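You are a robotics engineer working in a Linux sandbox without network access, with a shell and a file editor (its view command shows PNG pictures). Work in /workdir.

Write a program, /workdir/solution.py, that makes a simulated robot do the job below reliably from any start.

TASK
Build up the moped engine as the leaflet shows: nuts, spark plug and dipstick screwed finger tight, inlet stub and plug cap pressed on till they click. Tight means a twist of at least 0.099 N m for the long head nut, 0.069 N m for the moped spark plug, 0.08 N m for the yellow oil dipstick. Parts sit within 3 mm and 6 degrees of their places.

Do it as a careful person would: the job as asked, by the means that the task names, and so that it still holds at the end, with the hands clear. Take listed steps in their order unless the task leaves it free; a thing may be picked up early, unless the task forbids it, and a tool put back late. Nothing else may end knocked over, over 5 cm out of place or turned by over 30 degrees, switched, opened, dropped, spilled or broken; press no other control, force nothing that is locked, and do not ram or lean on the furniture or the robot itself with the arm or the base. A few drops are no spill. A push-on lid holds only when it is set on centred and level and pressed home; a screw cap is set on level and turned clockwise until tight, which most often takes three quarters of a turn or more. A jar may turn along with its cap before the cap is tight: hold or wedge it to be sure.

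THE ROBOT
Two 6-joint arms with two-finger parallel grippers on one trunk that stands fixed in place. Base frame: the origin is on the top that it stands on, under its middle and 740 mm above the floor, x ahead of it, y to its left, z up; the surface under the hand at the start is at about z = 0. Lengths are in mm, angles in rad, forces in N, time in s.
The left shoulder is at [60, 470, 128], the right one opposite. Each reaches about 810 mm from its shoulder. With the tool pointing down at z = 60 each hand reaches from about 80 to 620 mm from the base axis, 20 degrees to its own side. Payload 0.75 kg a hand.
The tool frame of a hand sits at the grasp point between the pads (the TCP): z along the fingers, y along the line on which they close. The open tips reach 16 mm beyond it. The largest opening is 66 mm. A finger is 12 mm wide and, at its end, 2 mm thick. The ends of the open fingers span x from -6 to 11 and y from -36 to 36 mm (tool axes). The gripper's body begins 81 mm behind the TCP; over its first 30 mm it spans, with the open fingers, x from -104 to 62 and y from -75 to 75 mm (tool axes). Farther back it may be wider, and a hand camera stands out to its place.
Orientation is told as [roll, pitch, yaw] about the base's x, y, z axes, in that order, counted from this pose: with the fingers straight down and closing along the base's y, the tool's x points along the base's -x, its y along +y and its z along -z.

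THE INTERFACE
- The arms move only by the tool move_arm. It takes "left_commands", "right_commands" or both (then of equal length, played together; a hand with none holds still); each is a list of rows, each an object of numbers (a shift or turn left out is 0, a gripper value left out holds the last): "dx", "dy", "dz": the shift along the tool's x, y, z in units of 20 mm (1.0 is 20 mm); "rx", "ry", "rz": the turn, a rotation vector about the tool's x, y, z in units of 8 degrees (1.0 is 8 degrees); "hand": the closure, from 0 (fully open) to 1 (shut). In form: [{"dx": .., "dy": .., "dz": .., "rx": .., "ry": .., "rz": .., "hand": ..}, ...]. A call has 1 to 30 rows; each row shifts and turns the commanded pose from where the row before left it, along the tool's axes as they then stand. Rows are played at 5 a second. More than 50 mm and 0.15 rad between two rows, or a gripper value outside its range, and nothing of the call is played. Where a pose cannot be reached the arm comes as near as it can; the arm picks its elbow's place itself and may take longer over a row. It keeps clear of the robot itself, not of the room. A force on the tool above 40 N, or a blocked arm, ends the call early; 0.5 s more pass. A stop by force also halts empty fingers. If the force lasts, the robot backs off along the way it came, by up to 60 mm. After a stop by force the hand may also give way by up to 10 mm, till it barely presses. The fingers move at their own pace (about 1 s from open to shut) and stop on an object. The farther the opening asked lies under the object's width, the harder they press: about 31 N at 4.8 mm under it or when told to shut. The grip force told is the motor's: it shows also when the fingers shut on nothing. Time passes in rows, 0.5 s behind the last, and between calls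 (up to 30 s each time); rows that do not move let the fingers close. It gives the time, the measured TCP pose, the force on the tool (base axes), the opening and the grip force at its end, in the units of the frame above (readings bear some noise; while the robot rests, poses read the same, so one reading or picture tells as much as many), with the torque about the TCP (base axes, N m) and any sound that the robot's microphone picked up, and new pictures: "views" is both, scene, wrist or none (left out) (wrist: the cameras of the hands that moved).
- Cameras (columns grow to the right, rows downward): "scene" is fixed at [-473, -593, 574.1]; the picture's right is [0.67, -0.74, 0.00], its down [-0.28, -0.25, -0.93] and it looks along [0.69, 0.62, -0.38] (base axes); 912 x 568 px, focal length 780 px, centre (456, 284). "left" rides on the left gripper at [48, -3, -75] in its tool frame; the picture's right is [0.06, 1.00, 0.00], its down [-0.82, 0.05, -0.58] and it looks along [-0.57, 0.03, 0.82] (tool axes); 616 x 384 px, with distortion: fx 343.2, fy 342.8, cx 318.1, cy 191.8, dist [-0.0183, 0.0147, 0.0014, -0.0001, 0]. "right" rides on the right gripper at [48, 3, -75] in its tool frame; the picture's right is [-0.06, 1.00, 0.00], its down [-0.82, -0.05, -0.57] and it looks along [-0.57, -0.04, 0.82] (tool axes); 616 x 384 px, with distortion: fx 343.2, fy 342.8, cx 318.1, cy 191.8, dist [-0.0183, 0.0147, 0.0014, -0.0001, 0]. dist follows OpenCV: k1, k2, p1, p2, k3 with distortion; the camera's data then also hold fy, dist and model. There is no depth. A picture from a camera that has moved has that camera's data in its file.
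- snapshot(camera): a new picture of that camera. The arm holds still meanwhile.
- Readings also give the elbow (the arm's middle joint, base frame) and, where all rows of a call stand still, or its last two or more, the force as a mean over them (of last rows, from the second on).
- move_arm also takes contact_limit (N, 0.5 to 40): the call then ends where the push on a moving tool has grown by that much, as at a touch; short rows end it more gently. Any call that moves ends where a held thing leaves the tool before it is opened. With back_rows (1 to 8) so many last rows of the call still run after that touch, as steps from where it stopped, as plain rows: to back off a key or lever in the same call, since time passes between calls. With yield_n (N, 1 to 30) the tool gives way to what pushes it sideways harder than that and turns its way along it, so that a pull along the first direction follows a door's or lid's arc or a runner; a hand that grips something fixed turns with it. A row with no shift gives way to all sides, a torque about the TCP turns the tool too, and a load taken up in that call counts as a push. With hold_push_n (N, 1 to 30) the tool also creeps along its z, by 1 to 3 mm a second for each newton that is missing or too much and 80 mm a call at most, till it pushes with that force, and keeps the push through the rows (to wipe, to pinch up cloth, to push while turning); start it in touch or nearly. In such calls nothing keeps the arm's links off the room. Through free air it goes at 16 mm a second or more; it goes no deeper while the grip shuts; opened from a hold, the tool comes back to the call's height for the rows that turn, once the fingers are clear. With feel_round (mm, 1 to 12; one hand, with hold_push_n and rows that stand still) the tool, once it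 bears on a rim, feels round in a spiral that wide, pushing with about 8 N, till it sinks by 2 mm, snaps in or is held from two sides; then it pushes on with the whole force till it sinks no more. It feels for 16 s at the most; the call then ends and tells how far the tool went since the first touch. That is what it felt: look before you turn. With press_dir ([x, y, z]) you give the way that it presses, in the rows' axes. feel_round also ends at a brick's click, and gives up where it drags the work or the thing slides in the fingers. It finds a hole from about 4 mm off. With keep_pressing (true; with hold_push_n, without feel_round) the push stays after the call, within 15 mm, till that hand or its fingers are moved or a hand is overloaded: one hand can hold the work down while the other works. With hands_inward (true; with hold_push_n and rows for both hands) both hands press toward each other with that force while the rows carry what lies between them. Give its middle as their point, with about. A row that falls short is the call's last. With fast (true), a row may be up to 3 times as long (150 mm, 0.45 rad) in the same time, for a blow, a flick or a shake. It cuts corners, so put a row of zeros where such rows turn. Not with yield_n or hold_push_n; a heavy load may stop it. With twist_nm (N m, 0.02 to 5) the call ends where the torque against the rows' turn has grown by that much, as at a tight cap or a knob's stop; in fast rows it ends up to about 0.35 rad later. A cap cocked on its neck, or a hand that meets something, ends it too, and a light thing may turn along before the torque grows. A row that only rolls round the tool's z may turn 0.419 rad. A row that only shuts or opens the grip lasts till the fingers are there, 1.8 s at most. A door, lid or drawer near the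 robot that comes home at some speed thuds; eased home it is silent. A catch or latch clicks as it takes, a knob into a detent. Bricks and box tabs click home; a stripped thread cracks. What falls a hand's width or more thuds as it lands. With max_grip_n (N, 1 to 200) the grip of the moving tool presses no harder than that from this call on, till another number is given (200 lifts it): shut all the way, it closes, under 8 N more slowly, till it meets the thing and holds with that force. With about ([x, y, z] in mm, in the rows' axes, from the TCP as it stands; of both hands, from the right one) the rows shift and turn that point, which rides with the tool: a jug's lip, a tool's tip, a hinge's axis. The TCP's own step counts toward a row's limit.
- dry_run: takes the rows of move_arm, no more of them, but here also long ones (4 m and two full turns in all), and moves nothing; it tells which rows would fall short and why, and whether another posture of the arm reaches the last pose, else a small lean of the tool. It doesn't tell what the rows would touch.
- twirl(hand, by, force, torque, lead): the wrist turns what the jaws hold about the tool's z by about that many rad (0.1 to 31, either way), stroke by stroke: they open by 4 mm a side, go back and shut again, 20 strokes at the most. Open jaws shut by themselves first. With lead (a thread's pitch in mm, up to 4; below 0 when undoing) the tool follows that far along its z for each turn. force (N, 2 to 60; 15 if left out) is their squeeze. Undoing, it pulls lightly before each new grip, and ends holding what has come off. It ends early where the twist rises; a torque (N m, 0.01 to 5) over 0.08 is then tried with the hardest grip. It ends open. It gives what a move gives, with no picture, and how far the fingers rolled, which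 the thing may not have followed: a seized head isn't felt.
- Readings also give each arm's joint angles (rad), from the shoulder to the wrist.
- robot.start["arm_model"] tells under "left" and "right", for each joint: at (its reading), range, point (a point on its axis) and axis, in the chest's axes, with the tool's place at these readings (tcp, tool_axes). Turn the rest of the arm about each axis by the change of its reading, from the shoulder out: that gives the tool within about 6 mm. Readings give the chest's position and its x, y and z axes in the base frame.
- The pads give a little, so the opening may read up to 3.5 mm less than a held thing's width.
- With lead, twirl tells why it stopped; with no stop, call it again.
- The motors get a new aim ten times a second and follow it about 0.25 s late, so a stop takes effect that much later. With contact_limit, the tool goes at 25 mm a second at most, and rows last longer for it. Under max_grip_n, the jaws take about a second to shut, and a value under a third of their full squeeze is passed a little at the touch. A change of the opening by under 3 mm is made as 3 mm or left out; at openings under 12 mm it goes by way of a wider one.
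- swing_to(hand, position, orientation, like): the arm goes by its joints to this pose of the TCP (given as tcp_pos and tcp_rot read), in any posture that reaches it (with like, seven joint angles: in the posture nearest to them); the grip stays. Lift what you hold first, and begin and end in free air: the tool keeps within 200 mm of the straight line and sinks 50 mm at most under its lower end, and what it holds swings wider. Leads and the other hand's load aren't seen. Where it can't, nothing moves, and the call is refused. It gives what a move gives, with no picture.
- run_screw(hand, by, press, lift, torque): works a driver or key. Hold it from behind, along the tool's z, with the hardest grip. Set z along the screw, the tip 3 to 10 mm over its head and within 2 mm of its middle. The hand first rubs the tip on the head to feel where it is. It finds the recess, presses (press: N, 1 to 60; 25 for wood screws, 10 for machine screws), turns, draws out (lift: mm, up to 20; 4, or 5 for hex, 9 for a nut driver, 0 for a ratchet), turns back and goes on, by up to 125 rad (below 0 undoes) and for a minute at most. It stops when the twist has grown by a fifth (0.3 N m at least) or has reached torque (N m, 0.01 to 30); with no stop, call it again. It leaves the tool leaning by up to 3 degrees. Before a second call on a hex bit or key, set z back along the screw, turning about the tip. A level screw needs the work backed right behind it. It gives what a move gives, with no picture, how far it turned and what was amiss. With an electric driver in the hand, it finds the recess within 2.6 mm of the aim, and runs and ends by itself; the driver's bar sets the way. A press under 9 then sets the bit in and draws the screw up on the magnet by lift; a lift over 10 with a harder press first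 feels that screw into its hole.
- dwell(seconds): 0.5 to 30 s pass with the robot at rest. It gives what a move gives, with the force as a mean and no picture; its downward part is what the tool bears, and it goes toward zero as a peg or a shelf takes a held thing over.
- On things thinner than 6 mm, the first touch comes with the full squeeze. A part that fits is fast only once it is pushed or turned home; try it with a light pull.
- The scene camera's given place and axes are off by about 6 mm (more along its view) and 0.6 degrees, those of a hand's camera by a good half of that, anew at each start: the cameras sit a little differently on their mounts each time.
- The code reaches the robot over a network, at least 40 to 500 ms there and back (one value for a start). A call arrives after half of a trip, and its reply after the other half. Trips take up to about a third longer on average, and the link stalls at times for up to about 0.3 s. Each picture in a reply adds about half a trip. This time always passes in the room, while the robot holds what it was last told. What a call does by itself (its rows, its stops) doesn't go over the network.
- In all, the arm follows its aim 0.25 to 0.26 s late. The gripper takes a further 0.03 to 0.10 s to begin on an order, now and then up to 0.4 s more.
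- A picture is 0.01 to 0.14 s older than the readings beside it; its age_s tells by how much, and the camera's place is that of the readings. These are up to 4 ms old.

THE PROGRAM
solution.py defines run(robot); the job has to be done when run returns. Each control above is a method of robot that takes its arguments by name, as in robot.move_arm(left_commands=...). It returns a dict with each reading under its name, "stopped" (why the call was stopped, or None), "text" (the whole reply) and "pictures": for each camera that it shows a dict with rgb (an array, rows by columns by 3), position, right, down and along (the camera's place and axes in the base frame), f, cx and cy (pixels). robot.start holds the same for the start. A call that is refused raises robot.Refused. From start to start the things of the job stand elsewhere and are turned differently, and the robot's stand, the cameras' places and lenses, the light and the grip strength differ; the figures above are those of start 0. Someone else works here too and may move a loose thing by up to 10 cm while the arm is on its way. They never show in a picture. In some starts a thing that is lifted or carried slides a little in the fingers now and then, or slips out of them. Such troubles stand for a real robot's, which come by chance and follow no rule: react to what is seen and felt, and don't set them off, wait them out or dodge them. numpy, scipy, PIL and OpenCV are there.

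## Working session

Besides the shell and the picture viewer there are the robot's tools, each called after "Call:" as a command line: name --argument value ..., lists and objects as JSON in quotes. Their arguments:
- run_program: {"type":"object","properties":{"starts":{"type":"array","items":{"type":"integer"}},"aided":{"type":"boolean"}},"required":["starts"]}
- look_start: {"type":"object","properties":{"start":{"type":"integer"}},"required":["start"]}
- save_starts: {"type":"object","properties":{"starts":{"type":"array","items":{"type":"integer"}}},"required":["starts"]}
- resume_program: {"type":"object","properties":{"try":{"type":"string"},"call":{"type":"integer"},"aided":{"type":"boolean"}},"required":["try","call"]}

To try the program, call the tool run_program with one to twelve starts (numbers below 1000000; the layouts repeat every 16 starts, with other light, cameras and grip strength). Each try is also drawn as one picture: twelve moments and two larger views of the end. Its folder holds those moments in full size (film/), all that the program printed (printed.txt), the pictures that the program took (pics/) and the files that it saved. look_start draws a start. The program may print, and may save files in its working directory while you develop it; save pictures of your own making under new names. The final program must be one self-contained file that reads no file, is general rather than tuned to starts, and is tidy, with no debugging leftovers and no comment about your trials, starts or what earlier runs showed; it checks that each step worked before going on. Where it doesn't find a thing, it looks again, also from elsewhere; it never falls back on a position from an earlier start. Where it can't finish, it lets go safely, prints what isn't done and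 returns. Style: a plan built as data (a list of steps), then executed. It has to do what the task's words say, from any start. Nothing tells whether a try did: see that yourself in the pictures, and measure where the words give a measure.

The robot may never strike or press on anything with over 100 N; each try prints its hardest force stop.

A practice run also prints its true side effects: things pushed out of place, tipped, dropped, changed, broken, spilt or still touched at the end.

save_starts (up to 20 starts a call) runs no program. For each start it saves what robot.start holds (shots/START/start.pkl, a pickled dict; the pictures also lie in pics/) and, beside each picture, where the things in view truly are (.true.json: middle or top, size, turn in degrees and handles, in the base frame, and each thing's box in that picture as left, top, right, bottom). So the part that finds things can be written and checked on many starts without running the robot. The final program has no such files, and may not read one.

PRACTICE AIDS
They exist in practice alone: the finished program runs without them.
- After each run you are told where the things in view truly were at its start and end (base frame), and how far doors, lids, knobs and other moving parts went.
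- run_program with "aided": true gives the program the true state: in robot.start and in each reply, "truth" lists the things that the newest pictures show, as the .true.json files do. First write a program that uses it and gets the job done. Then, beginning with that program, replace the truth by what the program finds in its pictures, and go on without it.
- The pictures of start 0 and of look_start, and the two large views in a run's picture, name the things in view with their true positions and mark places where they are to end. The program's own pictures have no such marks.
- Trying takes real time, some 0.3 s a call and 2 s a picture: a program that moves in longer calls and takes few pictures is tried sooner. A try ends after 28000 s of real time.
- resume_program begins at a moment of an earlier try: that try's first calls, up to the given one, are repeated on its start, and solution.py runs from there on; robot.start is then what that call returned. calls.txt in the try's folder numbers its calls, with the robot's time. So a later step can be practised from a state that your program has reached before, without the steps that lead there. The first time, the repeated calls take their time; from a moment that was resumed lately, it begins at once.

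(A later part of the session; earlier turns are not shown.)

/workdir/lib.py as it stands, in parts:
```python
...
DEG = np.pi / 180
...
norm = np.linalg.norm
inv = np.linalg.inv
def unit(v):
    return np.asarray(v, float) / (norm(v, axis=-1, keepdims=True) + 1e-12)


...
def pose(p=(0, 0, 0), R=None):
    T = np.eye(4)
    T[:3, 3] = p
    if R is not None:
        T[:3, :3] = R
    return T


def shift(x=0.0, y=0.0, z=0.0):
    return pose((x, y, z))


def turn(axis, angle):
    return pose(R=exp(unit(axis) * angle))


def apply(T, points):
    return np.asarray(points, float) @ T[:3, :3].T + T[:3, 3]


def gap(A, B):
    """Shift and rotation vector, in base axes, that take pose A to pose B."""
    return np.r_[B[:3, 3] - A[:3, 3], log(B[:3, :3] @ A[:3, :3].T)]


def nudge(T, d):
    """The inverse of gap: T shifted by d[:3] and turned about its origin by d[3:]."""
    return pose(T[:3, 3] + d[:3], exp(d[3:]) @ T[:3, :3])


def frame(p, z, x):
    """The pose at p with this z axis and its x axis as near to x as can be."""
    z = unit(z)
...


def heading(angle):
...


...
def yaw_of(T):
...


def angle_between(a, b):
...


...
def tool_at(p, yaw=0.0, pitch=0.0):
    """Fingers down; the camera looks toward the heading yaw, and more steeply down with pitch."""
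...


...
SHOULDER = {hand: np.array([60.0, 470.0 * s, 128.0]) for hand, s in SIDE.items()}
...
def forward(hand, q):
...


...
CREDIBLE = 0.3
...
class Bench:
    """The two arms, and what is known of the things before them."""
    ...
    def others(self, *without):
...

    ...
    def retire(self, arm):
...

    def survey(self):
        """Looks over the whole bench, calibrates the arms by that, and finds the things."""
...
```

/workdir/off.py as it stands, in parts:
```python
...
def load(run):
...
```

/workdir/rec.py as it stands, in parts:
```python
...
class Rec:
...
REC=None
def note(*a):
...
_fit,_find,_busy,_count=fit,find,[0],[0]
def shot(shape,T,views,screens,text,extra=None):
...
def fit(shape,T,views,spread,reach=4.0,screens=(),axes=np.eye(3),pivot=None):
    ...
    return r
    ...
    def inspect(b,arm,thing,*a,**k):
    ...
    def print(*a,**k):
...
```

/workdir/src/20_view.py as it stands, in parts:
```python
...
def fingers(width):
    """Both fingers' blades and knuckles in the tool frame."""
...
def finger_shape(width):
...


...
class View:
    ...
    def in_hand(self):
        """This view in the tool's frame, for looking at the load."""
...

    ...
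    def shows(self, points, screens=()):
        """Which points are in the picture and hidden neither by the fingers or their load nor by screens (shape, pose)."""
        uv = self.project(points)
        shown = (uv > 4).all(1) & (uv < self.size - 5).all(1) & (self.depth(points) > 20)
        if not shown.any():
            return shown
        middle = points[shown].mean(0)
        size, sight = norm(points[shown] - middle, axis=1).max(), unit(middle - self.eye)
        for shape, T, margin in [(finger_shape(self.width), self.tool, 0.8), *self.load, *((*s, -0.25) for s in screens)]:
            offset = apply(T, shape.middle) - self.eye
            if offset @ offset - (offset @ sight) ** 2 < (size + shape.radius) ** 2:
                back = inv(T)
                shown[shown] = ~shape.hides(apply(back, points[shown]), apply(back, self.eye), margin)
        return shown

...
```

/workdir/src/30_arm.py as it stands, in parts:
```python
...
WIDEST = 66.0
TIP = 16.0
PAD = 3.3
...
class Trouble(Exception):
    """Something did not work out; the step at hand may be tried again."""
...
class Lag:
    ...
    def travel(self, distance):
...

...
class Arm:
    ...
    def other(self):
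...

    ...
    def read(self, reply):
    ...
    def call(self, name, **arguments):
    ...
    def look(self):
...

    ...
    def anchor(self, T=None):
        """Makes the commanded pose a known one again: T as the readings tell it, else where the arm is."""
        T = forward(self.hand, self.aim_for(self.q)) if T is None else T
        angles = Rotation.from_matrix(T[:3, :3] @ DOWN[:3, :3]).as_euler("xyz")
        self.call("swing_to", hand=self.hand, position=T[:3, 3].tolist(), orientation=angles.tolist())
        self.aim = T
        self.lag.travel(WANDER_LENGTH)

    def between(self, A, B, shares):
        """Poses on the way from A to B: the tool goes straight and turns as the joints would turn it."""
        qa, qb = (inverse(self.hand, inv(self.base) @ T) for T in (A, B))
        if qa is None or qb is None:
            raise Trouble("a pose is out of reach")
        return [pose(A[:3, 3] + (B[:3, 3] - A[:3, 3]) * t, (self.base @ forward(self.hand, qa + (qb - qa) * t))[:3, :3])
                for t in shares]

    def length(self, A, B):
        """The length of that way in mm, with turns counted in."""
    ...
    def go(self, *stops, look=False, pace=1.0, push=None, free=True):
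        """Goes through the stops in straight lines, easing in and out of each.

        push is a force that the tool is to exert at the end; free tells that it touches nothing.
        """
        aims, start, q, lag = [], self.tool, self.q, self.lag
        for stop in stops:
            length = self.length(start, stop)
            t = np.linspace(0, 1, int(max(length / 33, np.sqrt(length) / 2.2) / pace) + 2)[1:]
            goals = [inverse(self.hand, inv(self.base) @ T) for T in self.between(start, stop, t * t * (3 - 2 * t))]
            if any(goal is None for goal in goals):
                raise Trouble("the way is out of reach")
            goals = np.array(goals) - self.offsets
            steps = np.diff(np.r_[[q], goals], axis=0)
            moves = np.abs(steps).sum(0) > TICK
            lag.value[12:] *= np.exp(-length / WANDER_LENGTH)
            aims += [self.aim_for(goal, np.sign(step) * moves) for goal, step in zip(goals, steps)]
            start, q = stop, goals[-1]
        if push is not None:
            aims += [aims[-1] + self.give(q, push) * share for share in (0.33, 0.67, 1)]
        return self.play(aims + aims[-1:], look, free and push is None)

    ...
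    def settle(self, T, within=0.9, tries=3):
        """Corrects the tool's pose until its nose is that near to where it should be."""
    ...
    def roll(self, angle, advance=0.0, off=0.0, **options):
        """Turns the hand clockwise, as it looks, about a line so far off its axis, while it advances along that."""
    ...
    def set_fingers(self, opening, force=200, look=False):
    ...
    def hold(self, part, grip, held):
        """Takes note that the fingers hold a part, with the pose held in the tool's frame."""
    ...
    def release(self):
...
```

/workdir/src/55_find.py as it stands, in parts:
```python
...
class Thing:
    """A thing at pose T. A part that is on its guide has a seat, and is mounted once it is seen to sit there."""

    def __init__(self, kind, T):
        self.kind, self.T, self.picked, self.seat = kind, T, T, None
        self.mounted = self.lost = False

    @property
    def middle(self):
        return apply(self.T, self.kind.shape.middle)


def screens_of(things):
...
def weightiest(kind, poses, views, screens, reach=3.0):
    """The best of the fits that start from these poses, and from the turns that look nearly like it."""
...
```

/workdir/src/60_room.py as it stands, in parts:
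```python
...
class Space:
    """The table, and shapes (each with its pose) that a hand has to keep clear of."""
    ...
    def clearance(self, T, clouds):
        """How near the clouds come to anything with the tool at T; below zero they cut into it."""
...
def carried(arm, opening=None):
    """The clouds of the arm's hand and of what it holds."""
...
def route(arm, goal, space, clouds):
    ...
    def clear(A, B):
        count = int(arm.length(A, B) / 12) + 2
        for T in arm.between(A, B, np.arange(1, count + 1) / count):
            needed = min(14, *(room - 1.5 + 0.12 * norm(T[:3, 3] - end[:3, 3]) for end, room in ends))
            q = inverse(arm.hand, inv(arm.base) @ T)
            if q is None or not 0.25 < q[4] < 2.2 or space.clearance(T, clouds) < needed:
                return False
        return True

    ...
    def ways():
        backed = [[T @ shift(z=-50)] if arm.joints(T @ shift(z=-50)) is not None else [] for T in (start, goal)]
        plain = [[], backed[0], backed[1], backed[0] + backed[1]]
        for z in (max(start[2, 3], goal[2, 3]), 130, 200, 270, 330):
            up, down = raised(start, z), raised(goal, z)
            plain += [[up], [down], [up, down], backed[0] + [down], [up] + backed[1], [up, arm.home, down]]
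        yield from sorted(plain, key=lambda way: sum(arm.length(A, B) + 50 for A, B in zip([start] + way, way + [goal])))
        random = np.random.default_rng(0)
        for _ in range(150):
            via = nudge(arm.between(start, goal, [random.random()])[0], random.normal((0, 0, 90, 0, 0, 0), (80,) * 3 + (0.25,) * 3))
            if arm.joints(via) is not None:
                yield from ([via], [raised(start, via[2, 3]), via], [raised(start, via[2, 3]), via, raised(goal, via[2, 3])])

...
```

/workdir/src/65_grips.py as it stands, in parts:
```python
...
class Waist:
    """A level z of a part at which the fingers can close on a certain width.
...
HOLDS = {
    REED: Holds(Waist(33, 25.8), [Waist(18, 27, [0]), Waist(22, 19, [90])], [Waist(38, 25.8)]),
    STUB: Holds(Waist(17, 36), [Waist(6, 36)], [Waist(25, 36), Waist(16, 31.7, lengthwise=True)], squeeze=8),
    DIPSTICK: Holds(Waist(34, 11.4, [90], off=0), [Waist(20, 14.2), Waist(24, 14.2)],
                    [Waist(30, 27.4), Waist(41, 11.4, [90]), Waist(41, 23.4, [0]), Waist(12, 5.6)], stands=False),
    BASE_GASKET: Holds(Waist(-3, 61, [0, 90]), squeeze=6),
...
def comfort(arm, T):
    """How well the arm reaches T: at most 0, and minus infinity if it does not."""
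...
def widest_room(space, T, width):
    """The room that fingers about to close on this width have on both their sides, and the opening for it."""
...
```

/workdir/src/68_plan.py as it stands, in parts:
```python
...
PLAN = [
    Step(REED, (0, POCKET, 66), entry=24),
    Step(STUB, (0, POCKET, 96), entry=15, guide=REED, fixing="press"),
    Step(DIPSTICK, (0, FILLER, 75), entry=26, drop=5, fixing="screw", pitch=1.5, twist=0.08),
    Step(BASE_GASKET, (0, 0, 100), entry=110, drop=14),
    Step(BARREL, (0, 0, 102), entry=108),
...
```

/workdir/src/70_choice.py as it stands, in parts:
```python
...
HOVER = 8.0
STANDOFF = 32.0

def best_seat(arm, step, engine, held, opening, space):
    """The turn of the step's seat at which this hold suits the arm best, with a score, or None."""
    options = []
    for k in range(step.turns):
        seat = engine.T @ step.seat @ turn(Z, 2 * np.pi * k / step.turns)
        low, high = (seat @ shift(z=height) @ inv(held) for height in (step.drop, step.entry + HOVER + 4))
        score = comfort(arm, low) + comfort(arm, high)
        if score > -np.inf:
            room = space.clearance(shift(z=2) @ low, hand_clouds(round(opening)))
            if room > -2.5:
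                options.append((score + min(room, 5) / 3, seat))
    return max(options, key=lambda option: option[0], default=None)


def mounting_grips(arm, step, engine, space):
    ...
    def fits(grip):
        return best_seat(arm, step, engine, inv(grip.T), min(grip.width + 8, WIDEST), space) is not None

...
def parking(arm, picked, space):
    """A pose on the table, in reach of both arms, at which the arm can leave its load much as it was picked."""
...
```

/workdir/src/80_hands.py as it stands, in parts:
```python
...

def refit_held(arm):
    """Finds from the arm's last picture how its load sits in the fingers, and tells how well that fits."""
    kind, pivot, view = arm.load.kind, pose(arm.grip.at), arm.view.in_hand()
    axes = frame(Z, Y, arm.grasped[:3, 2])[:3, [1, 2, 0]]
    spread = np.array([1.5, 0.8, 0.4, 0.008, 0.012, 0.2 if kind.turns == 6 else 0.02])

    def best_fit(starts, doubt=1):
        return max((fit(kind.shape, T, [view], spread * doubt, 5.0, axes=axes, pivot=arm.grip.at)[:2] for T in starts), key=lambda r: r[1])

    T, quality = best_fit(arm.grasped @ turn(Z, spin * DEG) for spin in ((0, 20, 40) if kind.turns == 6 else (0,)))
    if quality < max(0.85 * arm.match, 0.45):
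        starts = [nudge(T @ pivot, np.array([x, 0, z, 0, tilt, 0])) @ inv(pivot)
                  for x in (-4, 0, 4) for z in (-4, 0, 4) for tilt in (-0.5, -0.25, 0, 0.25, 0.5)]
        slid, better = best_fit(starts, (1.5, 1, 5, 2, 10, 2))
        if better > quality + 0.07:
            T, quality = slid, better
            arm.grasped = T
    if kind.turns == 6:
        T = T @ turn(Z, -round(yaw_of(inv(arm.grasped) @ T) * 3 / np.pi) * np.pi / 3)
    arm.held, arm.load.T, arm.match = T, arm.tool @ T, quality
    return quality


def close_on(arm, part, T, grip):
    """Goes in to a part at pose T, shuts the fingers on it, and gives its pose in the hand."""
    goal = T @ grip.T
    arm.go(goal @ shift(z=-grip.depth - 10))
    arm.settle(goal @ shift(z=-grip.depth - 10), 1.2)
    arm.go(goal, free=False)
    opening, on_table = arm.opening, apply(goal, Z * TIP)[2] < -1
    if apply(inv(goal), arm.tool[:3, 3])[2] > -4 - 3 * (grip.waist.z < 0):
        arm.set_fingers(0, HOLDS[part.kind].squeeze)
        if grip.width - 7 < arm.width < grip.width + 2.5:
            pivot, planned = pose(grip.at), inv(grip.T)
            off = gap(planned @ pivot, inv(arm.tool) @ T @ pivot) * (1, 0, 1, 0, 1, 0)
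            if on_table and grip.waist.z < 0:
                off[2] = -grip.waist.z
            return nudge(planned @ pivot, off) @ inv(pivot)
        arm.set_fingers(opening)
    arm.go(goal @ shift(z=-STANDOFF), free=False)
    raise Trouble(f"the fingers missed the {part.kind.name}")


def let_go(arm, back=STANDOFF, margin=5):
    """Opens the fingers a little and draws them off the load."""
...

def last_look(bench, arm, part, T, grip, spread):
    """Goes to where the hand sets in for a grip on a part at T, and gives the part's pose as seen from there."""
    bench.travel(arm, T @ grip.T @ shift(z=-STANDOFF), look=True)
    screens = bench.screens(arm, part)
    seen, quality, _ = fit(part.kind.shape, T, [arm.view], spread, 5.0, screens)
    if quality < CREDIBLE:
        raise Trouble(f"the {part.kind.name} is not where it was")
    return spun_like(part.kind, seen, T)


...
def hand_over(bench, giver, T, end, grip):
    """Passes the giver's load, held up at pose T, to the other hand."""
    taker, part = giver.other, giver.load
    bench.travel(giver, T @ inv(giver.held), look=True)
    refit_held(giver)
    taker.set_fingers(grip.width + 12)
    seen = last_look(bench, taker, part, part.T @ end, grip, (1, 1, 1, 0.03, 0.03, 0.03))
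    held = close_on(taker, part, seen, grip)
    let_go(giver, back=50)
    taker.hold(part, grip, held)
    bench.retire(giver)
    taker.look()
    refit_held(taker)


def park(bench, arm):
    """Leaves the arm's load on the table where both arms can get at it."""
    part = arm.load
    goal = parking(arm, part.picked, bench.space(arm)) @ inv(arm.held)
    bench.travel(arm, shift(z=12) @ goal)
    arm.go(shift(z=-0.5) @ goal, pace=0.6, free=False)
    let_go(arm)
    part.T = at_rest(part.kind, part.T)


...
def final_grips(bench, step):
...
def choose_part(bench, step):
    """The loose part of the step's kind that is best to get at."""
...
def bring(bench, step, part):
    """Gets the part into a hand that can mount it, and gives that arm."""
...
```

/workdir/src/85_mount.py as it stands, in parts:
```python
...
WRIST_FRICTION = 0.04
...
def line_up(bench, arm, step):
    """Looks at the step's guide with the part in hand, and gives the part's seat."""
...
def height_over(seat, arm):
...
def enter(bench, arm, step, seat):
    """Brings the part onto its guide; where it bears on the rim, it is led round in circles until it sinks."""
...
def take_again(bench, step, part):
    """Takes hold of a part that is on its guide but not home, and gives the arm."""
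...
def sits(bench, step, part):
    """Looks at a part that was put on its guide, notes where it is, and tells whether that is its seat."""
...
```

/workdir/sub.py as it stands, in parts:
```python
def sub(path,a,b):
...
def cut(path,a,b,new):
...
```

```bash
cd /workdir && cat src/85_mount.py src/90_run.py rec.py exp/full.py
```

```text
# ---------------------------------------------------------------- mounting

WRIST_FRICTION = 0.04


def guide_of(bench, step):
    return next(thing for thing in bench.things if thing.kind is step.guide and thing.mounted)


def line_up(bench, arm, step):
    """Looks at the step's guide with the part in hand, and gives the part's seat."""
    bench.retire(arm.other)
    found = best_seat(arm, step, bench.engine, arm.held, min(arm.width + 10, WIDEST), bench.space(arm))
    if found is None:
        raise Trouble(f"the {step.kind.name} cannot be brought to its seat")
    seat, guide = found[1], guide_of(bench, step)
    mouth = apply(inv(guide.T) @ seat, Z * step.entry)
    shape = guide.kind.shape.around(mouth, 30 if step.kind.small else 75)
    hover = seat @ shift(z=step.entry) @ inv(arm.held)
    asides = [(-12, 0), (15, 40), (15, -40)] if step.kind.small else [(0, 0), (0, 85), (0, -85), (40, 0)]
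    poses = [shift(z=height) @ hover @ turn(Z, roll * DEG) @ shift(x, y)
             for height in (16, 30, 45) for roll in (0, 35, -35, 70, -70) for x, y in asides]
    views = bench.look_from(arm, poses, shape, guide.T, guide, 3 if step.kind.small else 2,
                            mouth + circle(9, 2, n=12) if step.kind.small else None)
    T = fit(shape, guide.T, views, (1.5, 1.5, 1, 0.004, 0.004, 0.015), 6.0, bench.screens(arm, guide, arm.load), pivot=mouth)[0]
    return T @ inv(guide.T) @ seat


def height_over(seat, arm):
    return apply(inv(seat), arm.load.T[:3, 3])[2]


def enter(bench, arm, step, seat):
    """Brings the part onto its guide; where it bears on the rim, it is led round in circles until it sinks."""
    def tool(height, aside=0.0):
        return seat @ pose(Z * (step.entry + height) + aside) @ inv(arm.held)

    bench.travel(arm, tool(HOVER), look=True)
    refit_held(arm)
    arm.go(tool(4))
    arm.settle(tool(4))
    for radius in (0, 1.5, 3):
        angles = np.radians(range(0, 420, 60)) if radius else []
        arm.go(*(tool(-8, radius * heading(a)) for a in angles), tool(-8), pace=1 if radius else 0.6, free=False, look=True)
        refit_held(arm)
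        if height_over(seat, arm) < step.entry - 3.5:
            return
    raise Trouble(f"the {step.kind.name} does not go in")


def take_again(bench, step, part):
    """Takes hold of a part that is on its guide but not home, and gives the arm."""
    space, final = Space(screens_of(bench.others(part))), final_grips(bench, step)
    options = [(comfort(arm, part.T @ grip.T) + min(room, 4) / 2, arm, grip, opening) for arm in final for grip in final[arm]
               for room, opening in [widest_room(space, part.T @ grip.T @ shift(z=-6), grip.width)]]
    _, arm, grip, opening = max(options, key=lambda option: option[0])
    bench.retire(arm.other)
    arm.set_fingers(opening)
    above = part.T @ grip.T @ shift(z=-max(STANDOFF, step.entry - apply(inv(part.seat), part.T[:3, 3])[2]))
    bench.travel(arm, above)
    arm.hold(part, grip, close_on(arm, part, part.T, grip))
    return arm


def lay(arm, step, seat):
    let_go(arm, back=max(STANDOFF, step.entry - step.drop), margin=4)
    return True


def press(arm, step, seat):
    """Presses the part home, ever harder, and tells whether it clicked."""
    arm.set_fingers(0)
    for push in (8, 14, 20, 26, 31):
        arm.go(seat @ inv(arm.held), push=-Z * push)
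        clicked = "snap" in arm.heard or "click" in arm.heard
        if clicked or height_over(seat, arm) < -6:
            break
    arm.go(arm.tool, free=False)
    let_go(arm)
    return clicked


def screw(arm, step, seat):
    """Turns the part down stroke by stroke, and tells whether it got tight."""
    waist, corners, notch = arm.grip.waist, step.kind.shape.corners, 2 * np.pi / step.kind.turns
    opening = 2 * norm(corners[corners[:, 2] > waist.z, :2], axis=1).max() + 9
    height = np.clip(height_over(seat, arm), 0, step.drop + 1)

    def open_up():
        arm.go(arm.tool, free=False)
        arm.release()
        arm.set_fingers(opening)

    def grip_anew(back, off=0.0):
        open_up()
        if back:
            arm.roll(-back)
        arm.go(frame(apply(seat, Z * (max(height, 0) + waist.z + TIP)), -seat[:3, 2], arm.tool[:3, 0]) @ shift(-off))
        arm.set_fingers(0)
        if not waist.width - 5 < arm.width < opening - 5:
            raise Trouble(f"the {step.kind.name} is not between the fingers")

    def tighten():
        grip_anew(notch * (arm.q[5] > 2.4), PAD)
        twists = [0.0, 0.0]
        while len(twists) < 10 and twists[-1] < 2.5 * step.twist:
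            arm.roll(0.02, off=PAD)
            twists.append(arm.wrench[5] - WRIST_FRICTION)
        return np.mean(sorted(twists)[-3:]) > step.twist or twists[-1] > 2.5 * step.twist

    tight = False
    while not tight and height > -2.5 * step.pitch:
        angle = 2.85 - arm.q[5]
        advance = step.pitch * angle / (2 * np.pi)
        arm.go(arm.tool, push=-3 * Z)
        start = arm.q[5]
        stopped = arm.roll(angle, advance, twist_nm=0.8 * step.twist)["stopped"]
        height -= max(advance * (arm.q[5] - start) / angle, 0.3)
        tight = (stopped or arm.wrench[5] - WRIST_FRICTION > step.twist) and tighten()
        if not tight:
            grip_anew((arm.q[5] + 2.85) // notch * notch)
    open_up()
    arm.go(arm.tool @ shift(z=-STANDOFF), free=False)
    return tight


FIXINGS = {"lay": lay, "press": press, "screw": screw}


def sits(bench, step, part):
    """Looks at a part that was put on its guide, notes where it is, and tells whether that is its seat."""
    kind, seat = step.kind, part.seat
    part.T = spun_like(kind, seat, part.T) if kind.turns != 2 or step.fixing == "lay" else frame(seat[:3, 3], Z, part.T[:3, 0])
    arm = bench.nearest_arm(part.middle)
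    views, screens = bench.inspect(arm, part), bench.screens(arm, part)
    spins = np.arange(0, 2 * np.pi / kind.turns - 0.01, 0.35) if step.fixing == "screw" else [0]
    T, quality, _ = max((fit(kind.shape, part.T @ shift(z=z) @ turn(Z, spin), views, (1, 1, 2, 0.04, 0.04, 0.2), 4.0, screens)
                         for z in (0, 3.5, 7) for spin in spins), key=lambda result: result[1])
    off = apply(inv(seat), T[:3, 3])
    if quality > CREDIBLE and norm(off[:2]) < 2.5 and off[2] < 2.3 and angle_between(T[:3, 2], seat[:3, 2]) < 5 * DEG:
        part.T = frame(T[:3, 3], seat[:3, 2], T[:3, 0])
        return True
    starts = [T] + [part.T @ shift(z=z) @ turn(heading(way), 0.25 * (way > 0))
                    for z in np.arange(4, step.entry + 5, 4) for way in np.pi / 2 * np.arange(5 if kind.height < 4 else 1)]
    best = weightiest(kind, starts, views, screens)
    part.T = best.T
    if best.merit < CREDIBLE or norm(apply(inv(seat), best.middle)[:2]) > 4 or angle_between(best.T[:3, 2], Z) > 0.5:
        part.seat, part.lost = None, best.merit < CREDIBLE
    return False


def mount(bench, step, part):
    """One go at the step; raises Trouble unless the part is then seen on its seat, and is fast."""
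    if part.seat is None:
        arm = bring(bench, step, part)
        part.seat, arm.heard = line_up(bench, arm, step), ""
        enter(bench, arm, step, part.seat)
    else:
        arm = take_again(bench, step, part)
    arm.go(part.seat @ shift(z=step.drop - 2.5) @ inv(arm.held), pace=0.6, free=False)
    fast = FIXINGS[step.fixing](arm, step, part.seat)
    if not sits(bench, step, part):
        raise Trouble(f"the {step.kind.name} does not sit on its seat")
    if not fast:
        raise Trouble(f"the {step.kind.name} is not fast")
    part.mounted = True


# ------------------------------------------------------------------ the job

ATTEMPTS = 7


def back_off(bench, step, part):
    """After a trouble: gets the hands into free air, with the part if one of them has it."""
    for arm in bench.arms.values():
        if arm.load and part.seat is not None:
            arm.go(shift(z=max(step.entry + HOVER - height_over(part.seat, arm), 0)) @ arm.tool, free=False)
            part.seat = None
        elif not arm.load:
            if arm.opening == 0:
                arm.set_fingers(arm.width + 10)
            if bench.space(arm).clearance(arm.tool, carried(arm)) < 5:
                arm.go(arm.tool @ shift(z=-STANDOFF), free=False)
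    if part.lost:
        part.seat = None


def carry_out(bench, step):
    """Works at a step until it is done, or has failed too often."""
    part, failed = choose_part(bench, step), False
    for attempt in range(ATTEMPTS):
        try:
            if failed:
                back_off(bench, step, part)
            return mount(bench, step, part)
        except Trouble as trouble:
            print(f"Attempt {attempt + 1}: {trouble}.")
            failed = True
    raise Trouble(f"the {step.kind.name} could not be mounted")


def run(robot):
    bench = Bench(robot)
    bench.survey()
    for step in PLAN:
        carry_out(bench, step)
    for arm in bench.arms.values():
        bench.retire(arm)


# ---- development only
import pickle, time, traceback, os, sys
np.set_printoptions(suppress=True,linewidth=200,precision=2)
class Rec:
    def __init__(s,robot,n=0):
        s.r=robot; s.start=robot.start; s.Refused=robot.Refused; s.last=robot.start; s.n=n; s.f=open('log.txt','w'); s.small=open('log.pkl','wb')
    def __getattr__(s,name):
        def f(**kw):
            s.n+=1
            r=getattr(s.r,name)(**kw); s.last=r
            pickle.dump((s.n,name,kw,{k:v for k,v in r.items() if k!='pictures'}),s.small); s.small.flush()
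            if name=='snapshot': print(s.n,name,kw,file=s.f,flush=True); return r
            std=('clock','left_','right_','chest','left joints','right joints')
            extra=[l for l in r['text'].split('\n') if l.strip() and not l.startswith(std)]
            h='left' if 'left_commands' in kw or kw.get('hand')=='left' or kw.get('camera')=='left' else 'right'
            opts={k:v for k,v in kw.items() if not k.endswith('commands') and k not in('position','orientation')}
            print(s.n,r['clock'],name,h,len(kw.get(h+'_commands',())),opts,r[h+'_tcp_pos'],r[h+'_ft_force'],r[h+'_wrist_torque'],r[h+'_gripper_width'],r[h+'_gripper_force'],r['stopped'] or '',*extra,file=s.f,flush=True)
            return r
        return f
REC=None
def note(*a):
    if REC: print('  #',*a,file=REC.f,flush=True)
def shared():
    d={'K'+k.name:k for k in globals().values() if isinstance(k,Kind)}
    for k,h in HOLDS.items():
        for i,w in enumerate([h.top,*h.waists]): d[f'W{k.name}{i}']=w
    d.update({'S'+k.name:k.shape for k in list(d.values()) if isinstance(k,Kind)})
    d.update({f'P{i}':p for i,p in enumerate(PLAN)})
    d['robot']=REC
    return d
def dump(obj,path):
    ids={id(v):k for k,v in shared().items() if v is not None}
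    class P(pickle.Pickler):
        def persistent_id(s,o): return ids.get(id(o))
        def reducer_override(s,o):
            if isinstance(o,type) and o.__module__==Arm.__module__ and o.__name__ in globals(): return eval,("__import__('builtins')._G['%s']"%o.__name__,)
            return NotImplemented
    with open(path,'wb') as f: P(f).dump(obj)
def undump(path):
    import builtins; builtins._G=globals(); d=shared()
    class U(pickle.Unpickler):
        def persistent_load(s,k): return d.get(k)
    return U(open(path,'rb')).load()
def checkpoint(bench,tag):
    os.makedirs('ck',exist_ok=True); dump(bench,f'ck/{REC.n}.pkl'); note('checkpoint',REC.n,tag)
    with open('ck/list.txt','a') as f: print(REC.n,tag,file=f)
def overlay(view,items,centre,half,size=240,text=''):
    uv=view.project(centre); sc=size/2/max(half*view.f/max(view.depth(centre),20),25)
    M=np.array([[sc,0,size/2-sc*uv[0]],[0,sc,size/2-sc*uv[1]]]); im=(255*(cv2.warpAffine(view.rgb,M,(size,size),flags=cv2.INTER_CUBIC)/255.)**.7).astype(np.uint8)
    for shape,T,screens,col in items:
        for p in Edges(shape,T,view,screens).uv[::2]@M[:,:2].T+M[:,2]: cv2.circle(im,(int(p[0]*16),int(p[1]*16)),6,col,-1,cv2.LINE_AA,4)
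    im=im[::-1,::-1].copy(); cv2.putText(im,text,(2,12),0,.42,(0,255,0)); return im
_fit,_find,_busy,_count=fit,find,[0],[0]
def shot(shape,T,views,screens,text,extra=None):
    os.makedirs('dbg',exist_ok=True); _count[0]+=1
    pts=apply(T,shape.points); c=(pts.min(0)+pts.max(0))/2; half=np.ptp(shape.points,axis=0).max()*0.62+6
    ims=[overlay(v,[(shape,T,screens,(255,0,255))],c,half,text=f'{REC.n} {text}' if i==0 else '') for i,v in enumerate(views[-3:])]
    if ims: cv2.imwrite(f'dbg/{REC.n:04d}_{_count[0]:03d}.jpg',np.hstack(ims)[:,:,::-1])
    if extra and os.path.exists('/workdir/KEEP'): dump(extra,f'dbg/{REC.n:04d}_{_count[0]:03d}.pkl')
def fit(shape,T,views,spread,reach=4.0,screens=(),axes=np.eye(3),pivot=None):
    r=_fit(shape,T,views,spread,reach,screens,axes,pivot)
    who=sys._getframe(1).f_code.co_name
    if REC and not _busy[0] and who not in('find_leaflet','<genexpr>','<listcomp>','__init__'):
        p=pose(shape.middle if pivot is None else pivot); d=gap(T@p,r[0]@p)
        note('fit',who,'moved',d[:3].round(1),(d[3:]/DEG).round(1),f'q{r[1]:.2f} n{r[2]:.0f}'); shot(shape,r[0],views,screens,f'{who} {r[1]:.2f}',(shape,T,views,spread,reach,screens,axes,pivot))
    return r
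def find(*a,**k):
    _busy[0]+=1
    try: return _find(*a,**k)
    finally: _busy[0]-=1
if 'refit_held' in globals():
    _refit_held=refit_held
    def refit_held(arm,*a,**k):
        before=arm.held; _busy[0]+=1
        try: q=_refit_held(arm,*a,**k)
        finally: _busy[0]-=1
        p=pose(arm.grip.at); d=gap(before@p,arm.held@p); e=gap(inv(arm.grip.T)@p,arm.held@p); v=arm.view.in_hand()
        note('held moved',d[:3].round(1),(d[3:]/DEG).round(1),'off plan',e[:3].round(1),(e[3:]/DEG).round(1),f'q{q:.2f}'); shot(arm.load.kind.shape,arm.held,[v],(),f'held {q:.2f}',(arm.load.kind.shape,before,[v]))
        return q
def wrapfn(name,after):
    f=globals()[name]
    def g(*a,**k):
        try: r=f(*a,**k)
        except Trouble as e:
            note(name,'TROUBLE',e); raise
        after(r,*a,**k); return r
    globals()[name]=g
def _where(arm,seat): return apply(inv(seat),arm.load.T[:3,3]).round(1)
if 'sits' in globals():
    wrapfn('bring',lambda r,b,step,part: checkpoint(b,'brought '+step.kind.name))
    wrapfn('enter',lambda r,b,arm,step,seat: note('entered',_where(arm,seat)-Z*step.entry))
    def _sat(r,b,step,part):
        seat=part.seat if part.seat is not None else b.engine.T@step.seat
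        note('sits',r,apply(inv(seat),part.T[:3,3]).round(1),part.lost)
    wrapfn('sits',_sat)
    _max_fit=[]
    def _done(r,b,step): print(f'{step.kind.name.split()[-1]}@{REC.n}',end=' '); checkpoint(b,'mounted '+step.kind.name)
    wrapfn('carry_out',_done)
    _sight=Bench.sight
    def sight(b,part,views,radius=None,floors=()):
        before=part.middle; r=_sight(b,part,views,radius,floors)
        note('sight',part.kind.name,len(views),radius,r,before.round(),'->',part.middle.round(1),'axis',part.T[:3,2].round(2))
        if views: shot(part.kind.shape,part.T,best_views(part.middle,views,())[::-1] or views,screens_of(b.others(part)),f'sight {r}')
        return r
    Bench.sight=sight
    _inspect=Bench.inspect
    def inspect(b,arm,thing,*a,**k):
        b.last_views=v=_inspect(b,arm,thing,*a,**k); return v
    Bench.inspect=inspect
    wrapfn('sits',lambda r,b,step,part: shot(part.kind.shape,part.T,b.last_views,screens_of(b.others(part)),f'sits {r}'))
    _pick_for=pick_for
    def pick_for(b,part,final):
        t=time.time(); p=_pick_for(b,part,final)
        note('pick',part.kind.name,part.middle.round(),p and (round(p[0],1),p[1].hand,'z',p[2].waist.z,'d',p[2].depth,'open',p[3],'tilt',round(angle_between((p[4]@p[2].T)[:3,2],-Z)/DEG)),f'{time.time()-t:.1f}s'); return p
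    _print=print
    def print(*a,**k):
        if REC and 'file' not in k and a and str(a[0]).startswith('Attempt'): note(*a); a=(f'[{REC.n}]',*a)
        _print(*a,**k)
def begin(robot,make):
    """the bench, fresh or from the checkpoint named in /workdir/RESUME"""
    global REC
    if robot.start['clock']>0.5:
        path=open('/workdir/RESUME').read().strip(); REC=Rec(robot,int(os.path.basename(path)[:-4])); bench=undump(path)
        for t in bench.things:
            for k,v in (('lost',False),('seat',None),('picked',t.T)): t.__dict__.setdefault(k,v)
        for a in bench.arms.values():
            a.read(robot.start); a.__dict__.setdefault('heard','')
        return bench,True
    REC=Rec(robot); return make(REC),False

def run(robot):
    b,resumed=begin(robot,Bench)
    if not resumed: b.survey(); checkpoint(b,'survey')
    done=sum(t.mounted for t in b.things)-1
    for step in PLAN[done:]:
        try: carry_out(b,step)
        except Trouble as e: print('GAVE UP',e); return
        except Exception: traceback.print_exc(file=sys.stdout); return
    for arm in b.arms.values(): b.retire(arm)
    print('ALL DONE')
```

```bash
cd /workdir && cp -r src src_bak_ctx8 && cat sub.py && cat > /tmp/ed1.py <<'EOF'
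import sys; sys.path.insert(0,'/workdir')
from sub import sub,cut
# 1 room at the seat
p='src/70_choice.py'
sub(p,'def best_seat(arm, step, engine, held, opening, space):','def best_seat(arm, step, engine, held, opening, space, needed=0.0):')
sub(p,'''            if room > -2.5:
                options.append((score + min(room, 5) / 3, seat))''','''            if room > needed:
                options.append((score + min(room, 8) / 3, seat))''')
sub(p,'min(grip.width + 8, WIDEST), space) is not None','min(grip.width + 8, WIDEST), space, 2) is not None')
sub('src/68_plan.py','entry=110, drop=14','entry=110, drop=19')
sub('src/65_grips.py','[Waist(20, 14.2), Waist(24, 14.2)]','[Waist(17.5, 14.2)]')
# screens with margins
p='src/20_view.py'
sub(p,'*((*s, -0.25) for s in screens)]','*((*s, -0.25)[:3] for s in screens)]')
sub(p,'''        """Which points are in the picture and hidden neither by the fingers or their load nor by screens (shape, pose)."""''',
'''        """Which points are in the picture and hidden neither by the fingers or their load nor by screens.

        A screen is a shape with its pose, and maybe a margin round it.
        """''')
# unreachable ways, refusals
p='src/30_arm.py'
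sub(p,'''        if qa is None or qb is None:
            raise Trouble("a pose is out of reach")
        turned =''','''        if qa is None or qb is None:
            return np.inf
        turned =''')
sub(p,'''            length = self.length(start, stop)
            t = np''','''            length = min(self.length(start, stop), 3000)
            t = np''')
sub(p,'''        self.call("swing_to", hand=self.hand, position=T[:3, 3].tolist(), orientation=angles.tolist())
        self.aim = T
''','''        try:
            self.call("swing_to", hand=self.hand, position=T[:3, 3].tolist(), orientation=angles.tolist())
        except self.robot.Refused:
            T = forward(self.hand, self.q)
        self.aim = T
''')
p='src/60_room.py'
sub(p,'''        count = int(arm.length(A, B) / 12) + 2
''','''        if arm.length(A, B) == np.inf:
            return False
        count = int(arm.length(A, B) / 12) + 2
''')
sub(p,'''        random = np.random.default_rng(0)
        for _ in range(150):''','''        random = np.random.default_rng(0)
        for _ in range(150):''')
p='src/55_find.py'
sub(p,'''    """A thing at pose T. A part that is on its guide has a seat, and is mounted once it is seen to sit there."""''',
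'''    """A thing at pose T.

    A part has a seat from when an arm, its fitter, lowers it there. It is guided once it has got onto its guide,
    fast once it is pressed home or tight, and mounted once it is also seen to sit on its seat.
    """''')
sub(p,'''        self.kind, self.T, self.picked, self.seat = kind, T, T, None
        self.mounted = self.lost = False
''','''        self.kind, self.T, self.picked = kind, T, T
        self.seat = self.fitter = None
        self.guided = self.fast = self.mounted = self.lost = False
''')
p='src/80_hands.py'
cut(p,'def refit_held(arm):','def close_on(','''def spins(kind):
    """Turns about its axis by which a part may have rolled in the fingers."""
    return [turn(Z, spin * DEG) for spin in ((0, 20, -20) if kind.small and kind.turns else (0,))]


def hold_axes(arm):
    """In the tool's frame: the way across the load, the way that the fingers close, and the load's axis."""
    return frame(Z, Y, arm.grasped[:3, 2])[:3, [1, 2, 0]]


def refit_held(arm):
    """Finds from the arm's last picture how its load sits in the fingers, and tells how well that fits."""
    kind, views = arm.load.kind, [arm.view.in_hand()]
    spread = (1.5, 0.8, 0.4, 0.008, 0.012, 0.2 if kind.small and kind.turns else 0.02)
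    T, quality, _ = max((fit(kind.shape, arm.grasped @ spin, views, spread, 5.0, axes=hold_axes(arm), pivot=arm.grip.at)
                         for spin in spins(kind)), key=lambda result: result[1])
    if kind.turns == 6:
        T = T @ turn(Z, -round(yaw_of(inv(arm.grasped) @ T) * 3 / np.pi) * np.pi / 3)
    arm.held, arm.load.T, arm.match = T, arm.tool @ T, quality
    return quality


def witness(bench, arm):
    """Has the other hand look at the load from the side, which shows how it has slid or tilted in the fingers."""
    part, helper, tool, pivot = arm.load, arm.other, arm.tool, pose(arm.grip.at)
    poses = []
    for yaw, pitch in product(np.radians(range(0, 360, 20)), np.radians((-35, -20, 0))):
        for distance in (170, 220, 280, 350):
            outlook = tool_at(part.middle, yaw, pitch) @ pose(-helper.mount[:3, 3] - unit((-0.8, 0, 1)) * distance)
            side = unit(apply(outlook, helper.mount[:3, 3]) - part.middle)
            if abs(side @ tool[:3, 1]) > 0.45 and side @ unit(SHOULDER[helper.hand] - part.middle) > 0.15:
                poses.append(outlook)
    views = bench.look_from(helper, poses, part.kind.shape, part.T, part)
    screens = bench.screens(helper, part) + [(finger_shape(round(arm.width)), tool, 1.2)]
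    axes = tool[:3, :3] @ hold_axes(arm)

    def best_fit(starts, spread):
        fits = [fit(part.kind.shape, T, views, spread, 4.0, screens, axes, arm.grip.at) for T in starts]
        return max(fits, key=lambda result: (result[1] - 0.2) * np.sqrt(result[2]))

    if views:
        spread = (2, 1, 2, 0.02, 0.1, 0.2 if part.kind.small and part.kind.turns else 0.02)
        stayed = best_fit([part.T], spread)
        slid = best_fit((tool @ nudge(arm.held @ pivot, np.array([x, 0, z, 0, tilt, 0])) @ inv(pivot)
                         for x in (-4, 0, 4) for z in (-4, 0, 4) for tilt in (-0.5, -0.25, 0, 0.25, 0.5)), spread)
        T, quality, _ = slid if slid[1] > stayed[1] + 0.05 else stayed
        if quality > CREDIBLE:
            arm.grasped = inv(tool) @ T
            refit_held(arm)
    bench.retire(helper)


def check_hold(bench, arm, closely=False):
    """Finds how the load sits in the fingers; the other hand helps where the arm's own picture leaves doubt."""
    before = arm.match
    if refit_held(arm) < max(0.8 * before, 0.4) or closely:
        witness(bench, arm)


def askew(arm, distance, angle):
    """Tells whether the load is off its proper place in the fingers by more than this distance or tilt."""
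    proper = inv(arm.grip.T)
    return norm(apply(arm.held, arm.grip.at) - apply(proper, arm.grip.at)) > distance or \\
        angle_between(arm.held[:3, 2], proper[:3, 2]) > angle


''')
sub(p,'''def last_look(bench, arm, part, T, grip, spread):
    """Goes to where the hand sets in for a grip on a part at T, and gives the part's pose as seen from there."""
    bench.travel(arm, T @ grip.T @ shift(z=-STANDOFF), look=True)
    screens = bench.screens(arm, part)
    seen, quality, _ = fit(part.kind.shape, T, [arm.view], spread, 5.0, screens)
''','''def last_look(bench, arm, part, T, grip, spread):
    """Goes to where the hand sets in for a grip on a part at T, and gives the part's pose as seen from there."""
    bench.travel(arm, T @ grip.T @ shift(z=-STANDOFF), look=True)
    screens, held = bench.screens(arm, part), arm.other.load is part
    seen, quality, _ = max((fit(part.kind.shape, T @ spin, [arm.view], spread, 5.0, screens, T[:3, :3] if held else np.eye(3))
                            for spin in spins(part.kind)[:3 if held else 1]), key=lambda result: result[1])
''')
sub(p,'''    refit_held(giver)
    taker.set_fingers(grip.width + 12)
    seen = last_look(bench, taker, part, part.T @ end, grip, (1, 1, 1, 0.03, 0.03, 0.03))''','''    check_hold(bench, giver, closely=True)
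    taker.set_fingers(grip.width + 12)
    seen = last_look(bench, taker, part, part.T @ end, grip, (1, 1, 1, 0.03, 0.03, 0.2))''')
sub(p,'''    goal = parking(arm, part.picked, bench.space(arm)) @ inv(arm.held)
    bench.travel(arm, shift(z=12) @ goal)
    arm.go(shift(z=-0.5) @ goal, pace=0.6, free=False)
''','''    spot = parking(arm, np.eye(4) if arm.grip.waist is HOLDS[part.kind].top else part.picked, bench.space(arm))
    bench.travel(arm, shift(z=12) @ spot @ inv(arm.held), look=True)
    check_hold(bench, arm)
    arm.go(shift(z=-0.5) @ spot @ inv(arm.held), pace=0.6, free=False)
''')
p='src/85_mount.py'
cut(p,'def enter(','def take_again(','''def enter(bench, arm, step, seat):
    """Brings the part onto its guide; where it bears on the rim, it is led round in circles until it sinks."""
    def tool(height, aside=0.0):
        return seat @ pose(Z * (step.entry + height) + aside) @ inv(arm.held)

    def check(closely=False):
        check_hold(bench, arm, closely)
        if step.kind.small and askew(arm, 5, 10 * DEG):
            raise Trouble(f"the {step.kind.name} sits askew in the fingers")

    part = arm.load
    bench.travel(arm, tool(HOVER), look=True)
    check(closely=step.kind.small)
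    part.seat, part.fitter, part.fast, arm.heard = seat, arm, step.fixing == "lay", ""
    arm.go(tool(4))
    arm.settle(tool(4))
    for radius in (0, 1.5, 3):
        angles = np.radians(range(0, 420, 60)) if radius else []
        arm.go(*(tool(-8, radius * heading(a)) for a in angles), tool(-8), pace=1 if radius else 0.6, free=False, look=True)
        check()
        if height_over(seat, arm) < step.entry - 3.5:
            part.guided = True
            return
    raise Trouble(f"the {step.kind.name} does not go in")


''')
cut(p,'def take_again(','def sits(','''def take_again(bench, step, part):
    """Takes hold of a part that is on its guide but not home, and gives the arm."""
    space, final = Space(screens_of(bench.others(part))), final_grips(bench, step)
    part.seat = frame(part.seat[:3, 3], part.seat[:3, 2], part.T[:3, 0])
    rise = apply(inv(part.seat), part.T[:3, 3])[2]
    options = [(comfort(arm, part.T @ grip.T) + min(room, 4) / 2 + (arm is part.fitter), arm, grip, opening)
               for arm in final for grip in final[arm]
               for room, opening in [widest_room(space, part.seat @ shift(z=step.drop + 2) @ grip.T, grip.width)]]
    _, arm, grip, opening = max(options, key=lambda option: option[0])
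    bench.retire(arm.other)
    arm.set_fingers(opening)
    bench.travel(arm, part.T @ grip.T @ shift(z=-max(STANDOFF, step.entry - rise)))
    arm.hold(part, grip, close_on(arm, part, part.T, grip))
    return arm


def lower(arm, step):
    arm.go(arm.load.seat @ shift(z=step.drop - 2.5) @ inv(arm.held), pace=0.6, free=False)


def leave(arm, step):
    """Lets go of the part on its guide, and draws the hand up and away."""
    arm.go(arm.tool, free=False)
    let_go(arm, back=max(STANDOFF, step.entry - step.drop), margin=4)


def press(arm, step, part):
    """Presses the part home, ever harder, and tells whether it clicked."""
    arm.set_fingers(0)
    for push in (8, 14, 20, 26, 31):
        arm.go(part.seat @ inv(arm.held), push=-Z * push)
        if "snap" in arm.heard or "click" in arm.heard:
            return True
        if height_over(part.seat, arm) < -6:
            break
    return False


def screw(arm, step, part):
    """Turns the part down stroke by stroke, and tells whether it got tight."""
    waist, corners, notch, seat = arm.grip.waist, step.kind.shape.corners, 2 * np.pi / step.kind.turns, part.seat
    widest = 2 * norm(corners[corners[:, 2] > waist.z, :2], axis=1).max()
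    height = np.clip(height_over(seat, arm), 0, step.drop + 1)

    def grip_anew(back, off=0.0):
        arm.go(arm.tool, free=False)
        arm.release()
        arm.set_fingers(widest + (20 if back else 9))
        if back:
            arm.roll(-back)
        arm.go(frame(apply(seat, Z * (max(height, 0) + waist.z + TIP)), -seat[:3, 2], arm.tool[:3, 0]) @ shift(-off))
        arm.set_fingers(0)
        if not waist.width - 5 < arm.width < widest + 4:
            raise Trouble(f"the {step.kind.name} is not between the fingers")

    def tighten():
        """Turns on in small steps, through the rising twist, until the part is hard down or the fingers slip."""
        twists = []
        for _ in range(2):
            grip_anew(notch * (arm.q[5] > 2.3), PAD)
            for _ in range(11):
                arm.roll(0.04, off=PAD)
                twists.append(arm.wrench[5] - WRIST_FRICTION)
                if twists[-1] > HARD_DOWN:
                    return True
            if np.mean(sorted(twists)[-4:]) < 0.8 * step.twist:
                return False
        return np.mean(sorted(twists)[-6:]) > 1.3 * step.twist

    while height > -2.5 * step.pitch:
        angle = 2.85 - arm.q[5]
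        advance = step.pitch * angle / (2 * np.pi)
        arm.go(arm.tool, push=-3 * Z)
        start = arm.q[5]
        stopped = arm.roll(angle, advance, twist_nm=0.8 * step.twist)["stopped"]
        height -= max(advance * (arm.q[5] - start) / angle, 0.3)
        if (stopped or arm.wrench[5] - WRIST_FRICTION > step.twist) and tighten():
            return True
        grip_anew((arm.q[5] + 2.85) // notch * notch)
    return False


FIXINGS = {"press": press, "screw": screw}


''')
sub(p,'WRIST_FRICTION = 0.04\n','WRIST_FRICTION = 0.04\nHARD_DOWN = 0.25\n')
s=open(p).read(); s=s[:s.index('def sits(')]+'''def sits(bench, step, part):
    """Looks at a part that was lowered to its seat, notes where it is, and tells whether it sits there."""
    kind, seat, arm = step.kind, part.seat, part.fitter
    part.T = seat if step.fixing == "lay" else frame(seat[:3, 3], seat[:3, 2], part.T[:3, 0])
    part.lost = False
    views, screens = bench.inspect(arm, part), bench.screens(arm, part)
    turns = np.arange(0, 2 * np.pi / kind.turns - 0.01, 0.35) if step.fixing == "screw" else [0]
    T, quality, _ = max((fit(kind.shape, part.T @ shift(z=z) @ turn(Z, spin), views, (1.5, 1.5, 2, 0.04, 0.04, 0.2), 6.0, screens)
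                         for z in (0, 3.5, 7) for spin in turns), key=lambda result: result[1])
    off = apply(inv(seat), T[:3, 3])
    if quality > CREDIBLE and norm(off[:2]) < 2.8 and off[2] < 2.3 and angle_between(T[:3, 2], seat[:3, 2]) < 5 * DEG:
        part.T, part.guided = frame(T[:3, 3], seat[:3, 2], T[:3, 0]), True
        return True
    thin = kind.height < 4
    leans = [np.eye(4)] + [turn(heading(k * np.pi / 3), 0.27) for k in range(6 * (kind.small or thin))]
    best = weightiest(kind, [T] + [part.T @ shift(z=z) @ lean for z in np.arange(4, step.entry + 5, 4) for lean in leans], views, screens)
    off = apply(inv(seat), best.T[:3, 3])
    part.T, part.fast, part.lost = best.T, step.fixing == "lay", best.merit < CREDIBLE
    part.guided = not part.lost and norm(off[:2]) < 4 and off[2] < step.entry and \\
        angle_between(best.T[:3, 2], Z) < (30 if thin else 10) * DEG
    if not part.guided:
        part.seat = None
    return False


def mount(bench, step, part):
    """One go at getting the part onto its seat and fast."""
    if part.guided:
        arm = take_again(bench, step, part)
    else:
        arm = bring(bench, step, part)
        enter(bench, arm, step, line_up(bench, arm, step))
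        if step.fixing in FIXINGS and askew(arm, 2.5, 3.5 * DEG):
            lower(arm, step)
            leave(arm, step)
            arm = take_again(bench, step, part)
    lower(arm, step)
    if step.fixing in FIXINGS:
        part.fast |= FIXINGS[step.fixing](arm, step, part)
    leave(arm, step)
'''
open(p,'w').write(s)
open('src/90_run.py','w').write('''

# ------------------------------------------------------------------ the job

ATTEMPTS = 7


def back_off(bench, step, part):
    """After a trouble: gets the hands into free air. A small part that is not on its guide is put down."""
    for arm in sorted(bench.arms.values(), key=lambda arm: bool(arm.load)):
        if arm.load and part.guided:
            leave(arm, step)
        elif arm.load:
            if part.seat is not None:
                arm.go(shift(z=max(step.entry + HOVER - height_over(part.seat, arm), 0)) @ arm.tool, free=False)
                part.seat = None
            bench.retire(arm.other)
            arm.look()
            check_hold(bench, arm, closely=True)
            if part.kind.small:
                park(bench, arm)
        else:
            if arm.opening == 0:
                arm.set_fingers(arm.width + 10)
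            if bench.space(arm).clearance(arm.tool, carried(arm)) < 8:
                arm.go(arm.tool @ shift(z=-STANDOFF), free=False)


def succeeds(action, *arguments):
    try:
        action(*arguments)
    except Trouble as trouble:
        print(f"Trouble: {trouble}.")
        return False
    return True


def check_mounted(bench, step, part):
    if not sits(bench, step, part):
        raise Trouble(f"the {step.kind.name} does not sit on its seat")
    if not part.fast:
        raise Trouble(f"the {step.kind.name} is not fast")
    part.mounted = True


def carry_out(bench, step):
    """Works at a step until it is done, or has failed too often."""
    part = choose_part(bench, step)
    for _ in range(ATTEMPTS):
        if not succeeds(mount, bench, step, part):
            succeeds(back_off, bench, step, part)
        if part.seat is not None and not any(arm.load for arm in bench.arms.values()) and succeeds(check_mounted, bench, step, part):
            return
    raise Trouble(f"the {step.kind.name} could not be mounted")


def run(robot):
    bench = Bench(robot)
    bench.survey()
    for step in PLAN:
        carry_out(bench, step)
    for arm in bench.arms.values():
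        bench.retire(arm)
''')
p='rec.py'
sub(p,"startswith('Attempt')","startswith('Trouble')")
sub(p,"for k,v in (('lost',False),('seat',None),('picked',t.T))","for k,v in (('lost',False),('seat',None),('picked',t.T),('fitter',None),('guided',False),('fast',False))")
sub(p,"def wrapfn(name,after):",'''    _witness=witness
    def witness(b,arm):
        before=arm.held; g0=arm.grasped; n=REC.n; lf=b.look_from; got=[]
        def look_from(*a,**k):
            r=lf(*a,**k); got.extend(r); return r
        b.look_from=look_from; _busy[0]+=1; t=time.process_time()
        try: _witness(b,arm)
        finally: del b.look_from; _busy[0]-=1
        p=pose(arm.grip.at); e=gap(inv(arm.grip.T)@p,arm.grasped@p); d=gap(before@p,arm.grasped@p)
        scr=b.screens(arm.other,arm.load)+[(finger_shape(round(arm.width)),arm.tool,1.2)]; T=arm.tool@arm.grasped
        q=_fit(arm.load.kind.shape,T,got,(1e-3,)*3+(1e-5,)*3,0.8,scr) if got else (0,0,0)
        note('witness',len(got),'views',[int(norm(v.eye-arm.load.middle)) for v in got],'moved',d[:3].round(1),(d[3:]/DEG).round(1),'off plan',e[:3].round(1),(e[3:]/DEG).round(1),f'q{q[1]:.2f} n{q[2]:.0f} {time.process_time()-t:.1f}s')
        shot(arm.load.kind.shape,T,got,scr,f'witness {q[1]:.2f}',(arm.load.kind.shape,arm.tool@before,got,scr))
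def wrapfn(name,after):''')
EOF
python3 /tmp/ed1.py && python3 build.py exp/full.py && python3 -c "import ast;ast.parse(open('solution.py').read())" && cat lg.py && ls KEEP; df -h /workdir | tail -1; du -sh runs
```

```text
def sub(path,a,b):
    s=open(path).read(); assert s.count(a)==1,(path,s.count(a),a); open(path,'w').write(s.replace(a,b))
def cut(path,a,b,new):
    s=open(path).read(); i=s.index(a); j=s.index(b,i+1) if b else len(s); open(path,'w').write(s[:i]+new+s[j:])
"""lg.py RUN FROM TO [n]: compact log lines (n: notes only)"""
import sys,glob,re
run=sorted(glob.glob(f'/workdir/runs/{sys.argv[1]}*'))[-1]; a,b=int(sys.argv[2]),int(sys.argv[3]); n=0
for l in open(run+'/log.txt'):
    l=l.rstrip()
    if l[:1].isdigit(): n=int(l.split()[0])
    if not a<=n<=b or 'checkpoint' in l: continue
    if l[:1].isdigit():
        if len(sys.argv)>4 and 'stopped' not in l and 'heard' not in l: continue
        l=re.sub(r'stops so far: \d+, the hardest at \d+ N','',l); l=re.sub(r'^(\d+) [\d.]+ move_arm ',r'\1 ',l)
        l=l.replace("{'views': 'none'}",'').replace("{'views': 'wrist'}",'V').replace("{'views': 'none', 'max_grip_n': ",'G').replace("{'views': 'none', 'twist_nm': ",'T').replace('left','L').replace('right','R').replace(', ',' ')
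        l=re.sub(r'\(the readings.*','',l); l=re.sub(r'(\d\.\d\d\d)\d+',r'\1',l)
    else: l=(f'{n}' if len(sys.argv)>4 else '')+re.sub(r'\[ +','[',re.sub(r' +',' ',l.replace('np.float64','')))
    print(l[:170])
KEEP
/dev/vda        252G  4.1G   78G   5% /
2.5G	runs
```

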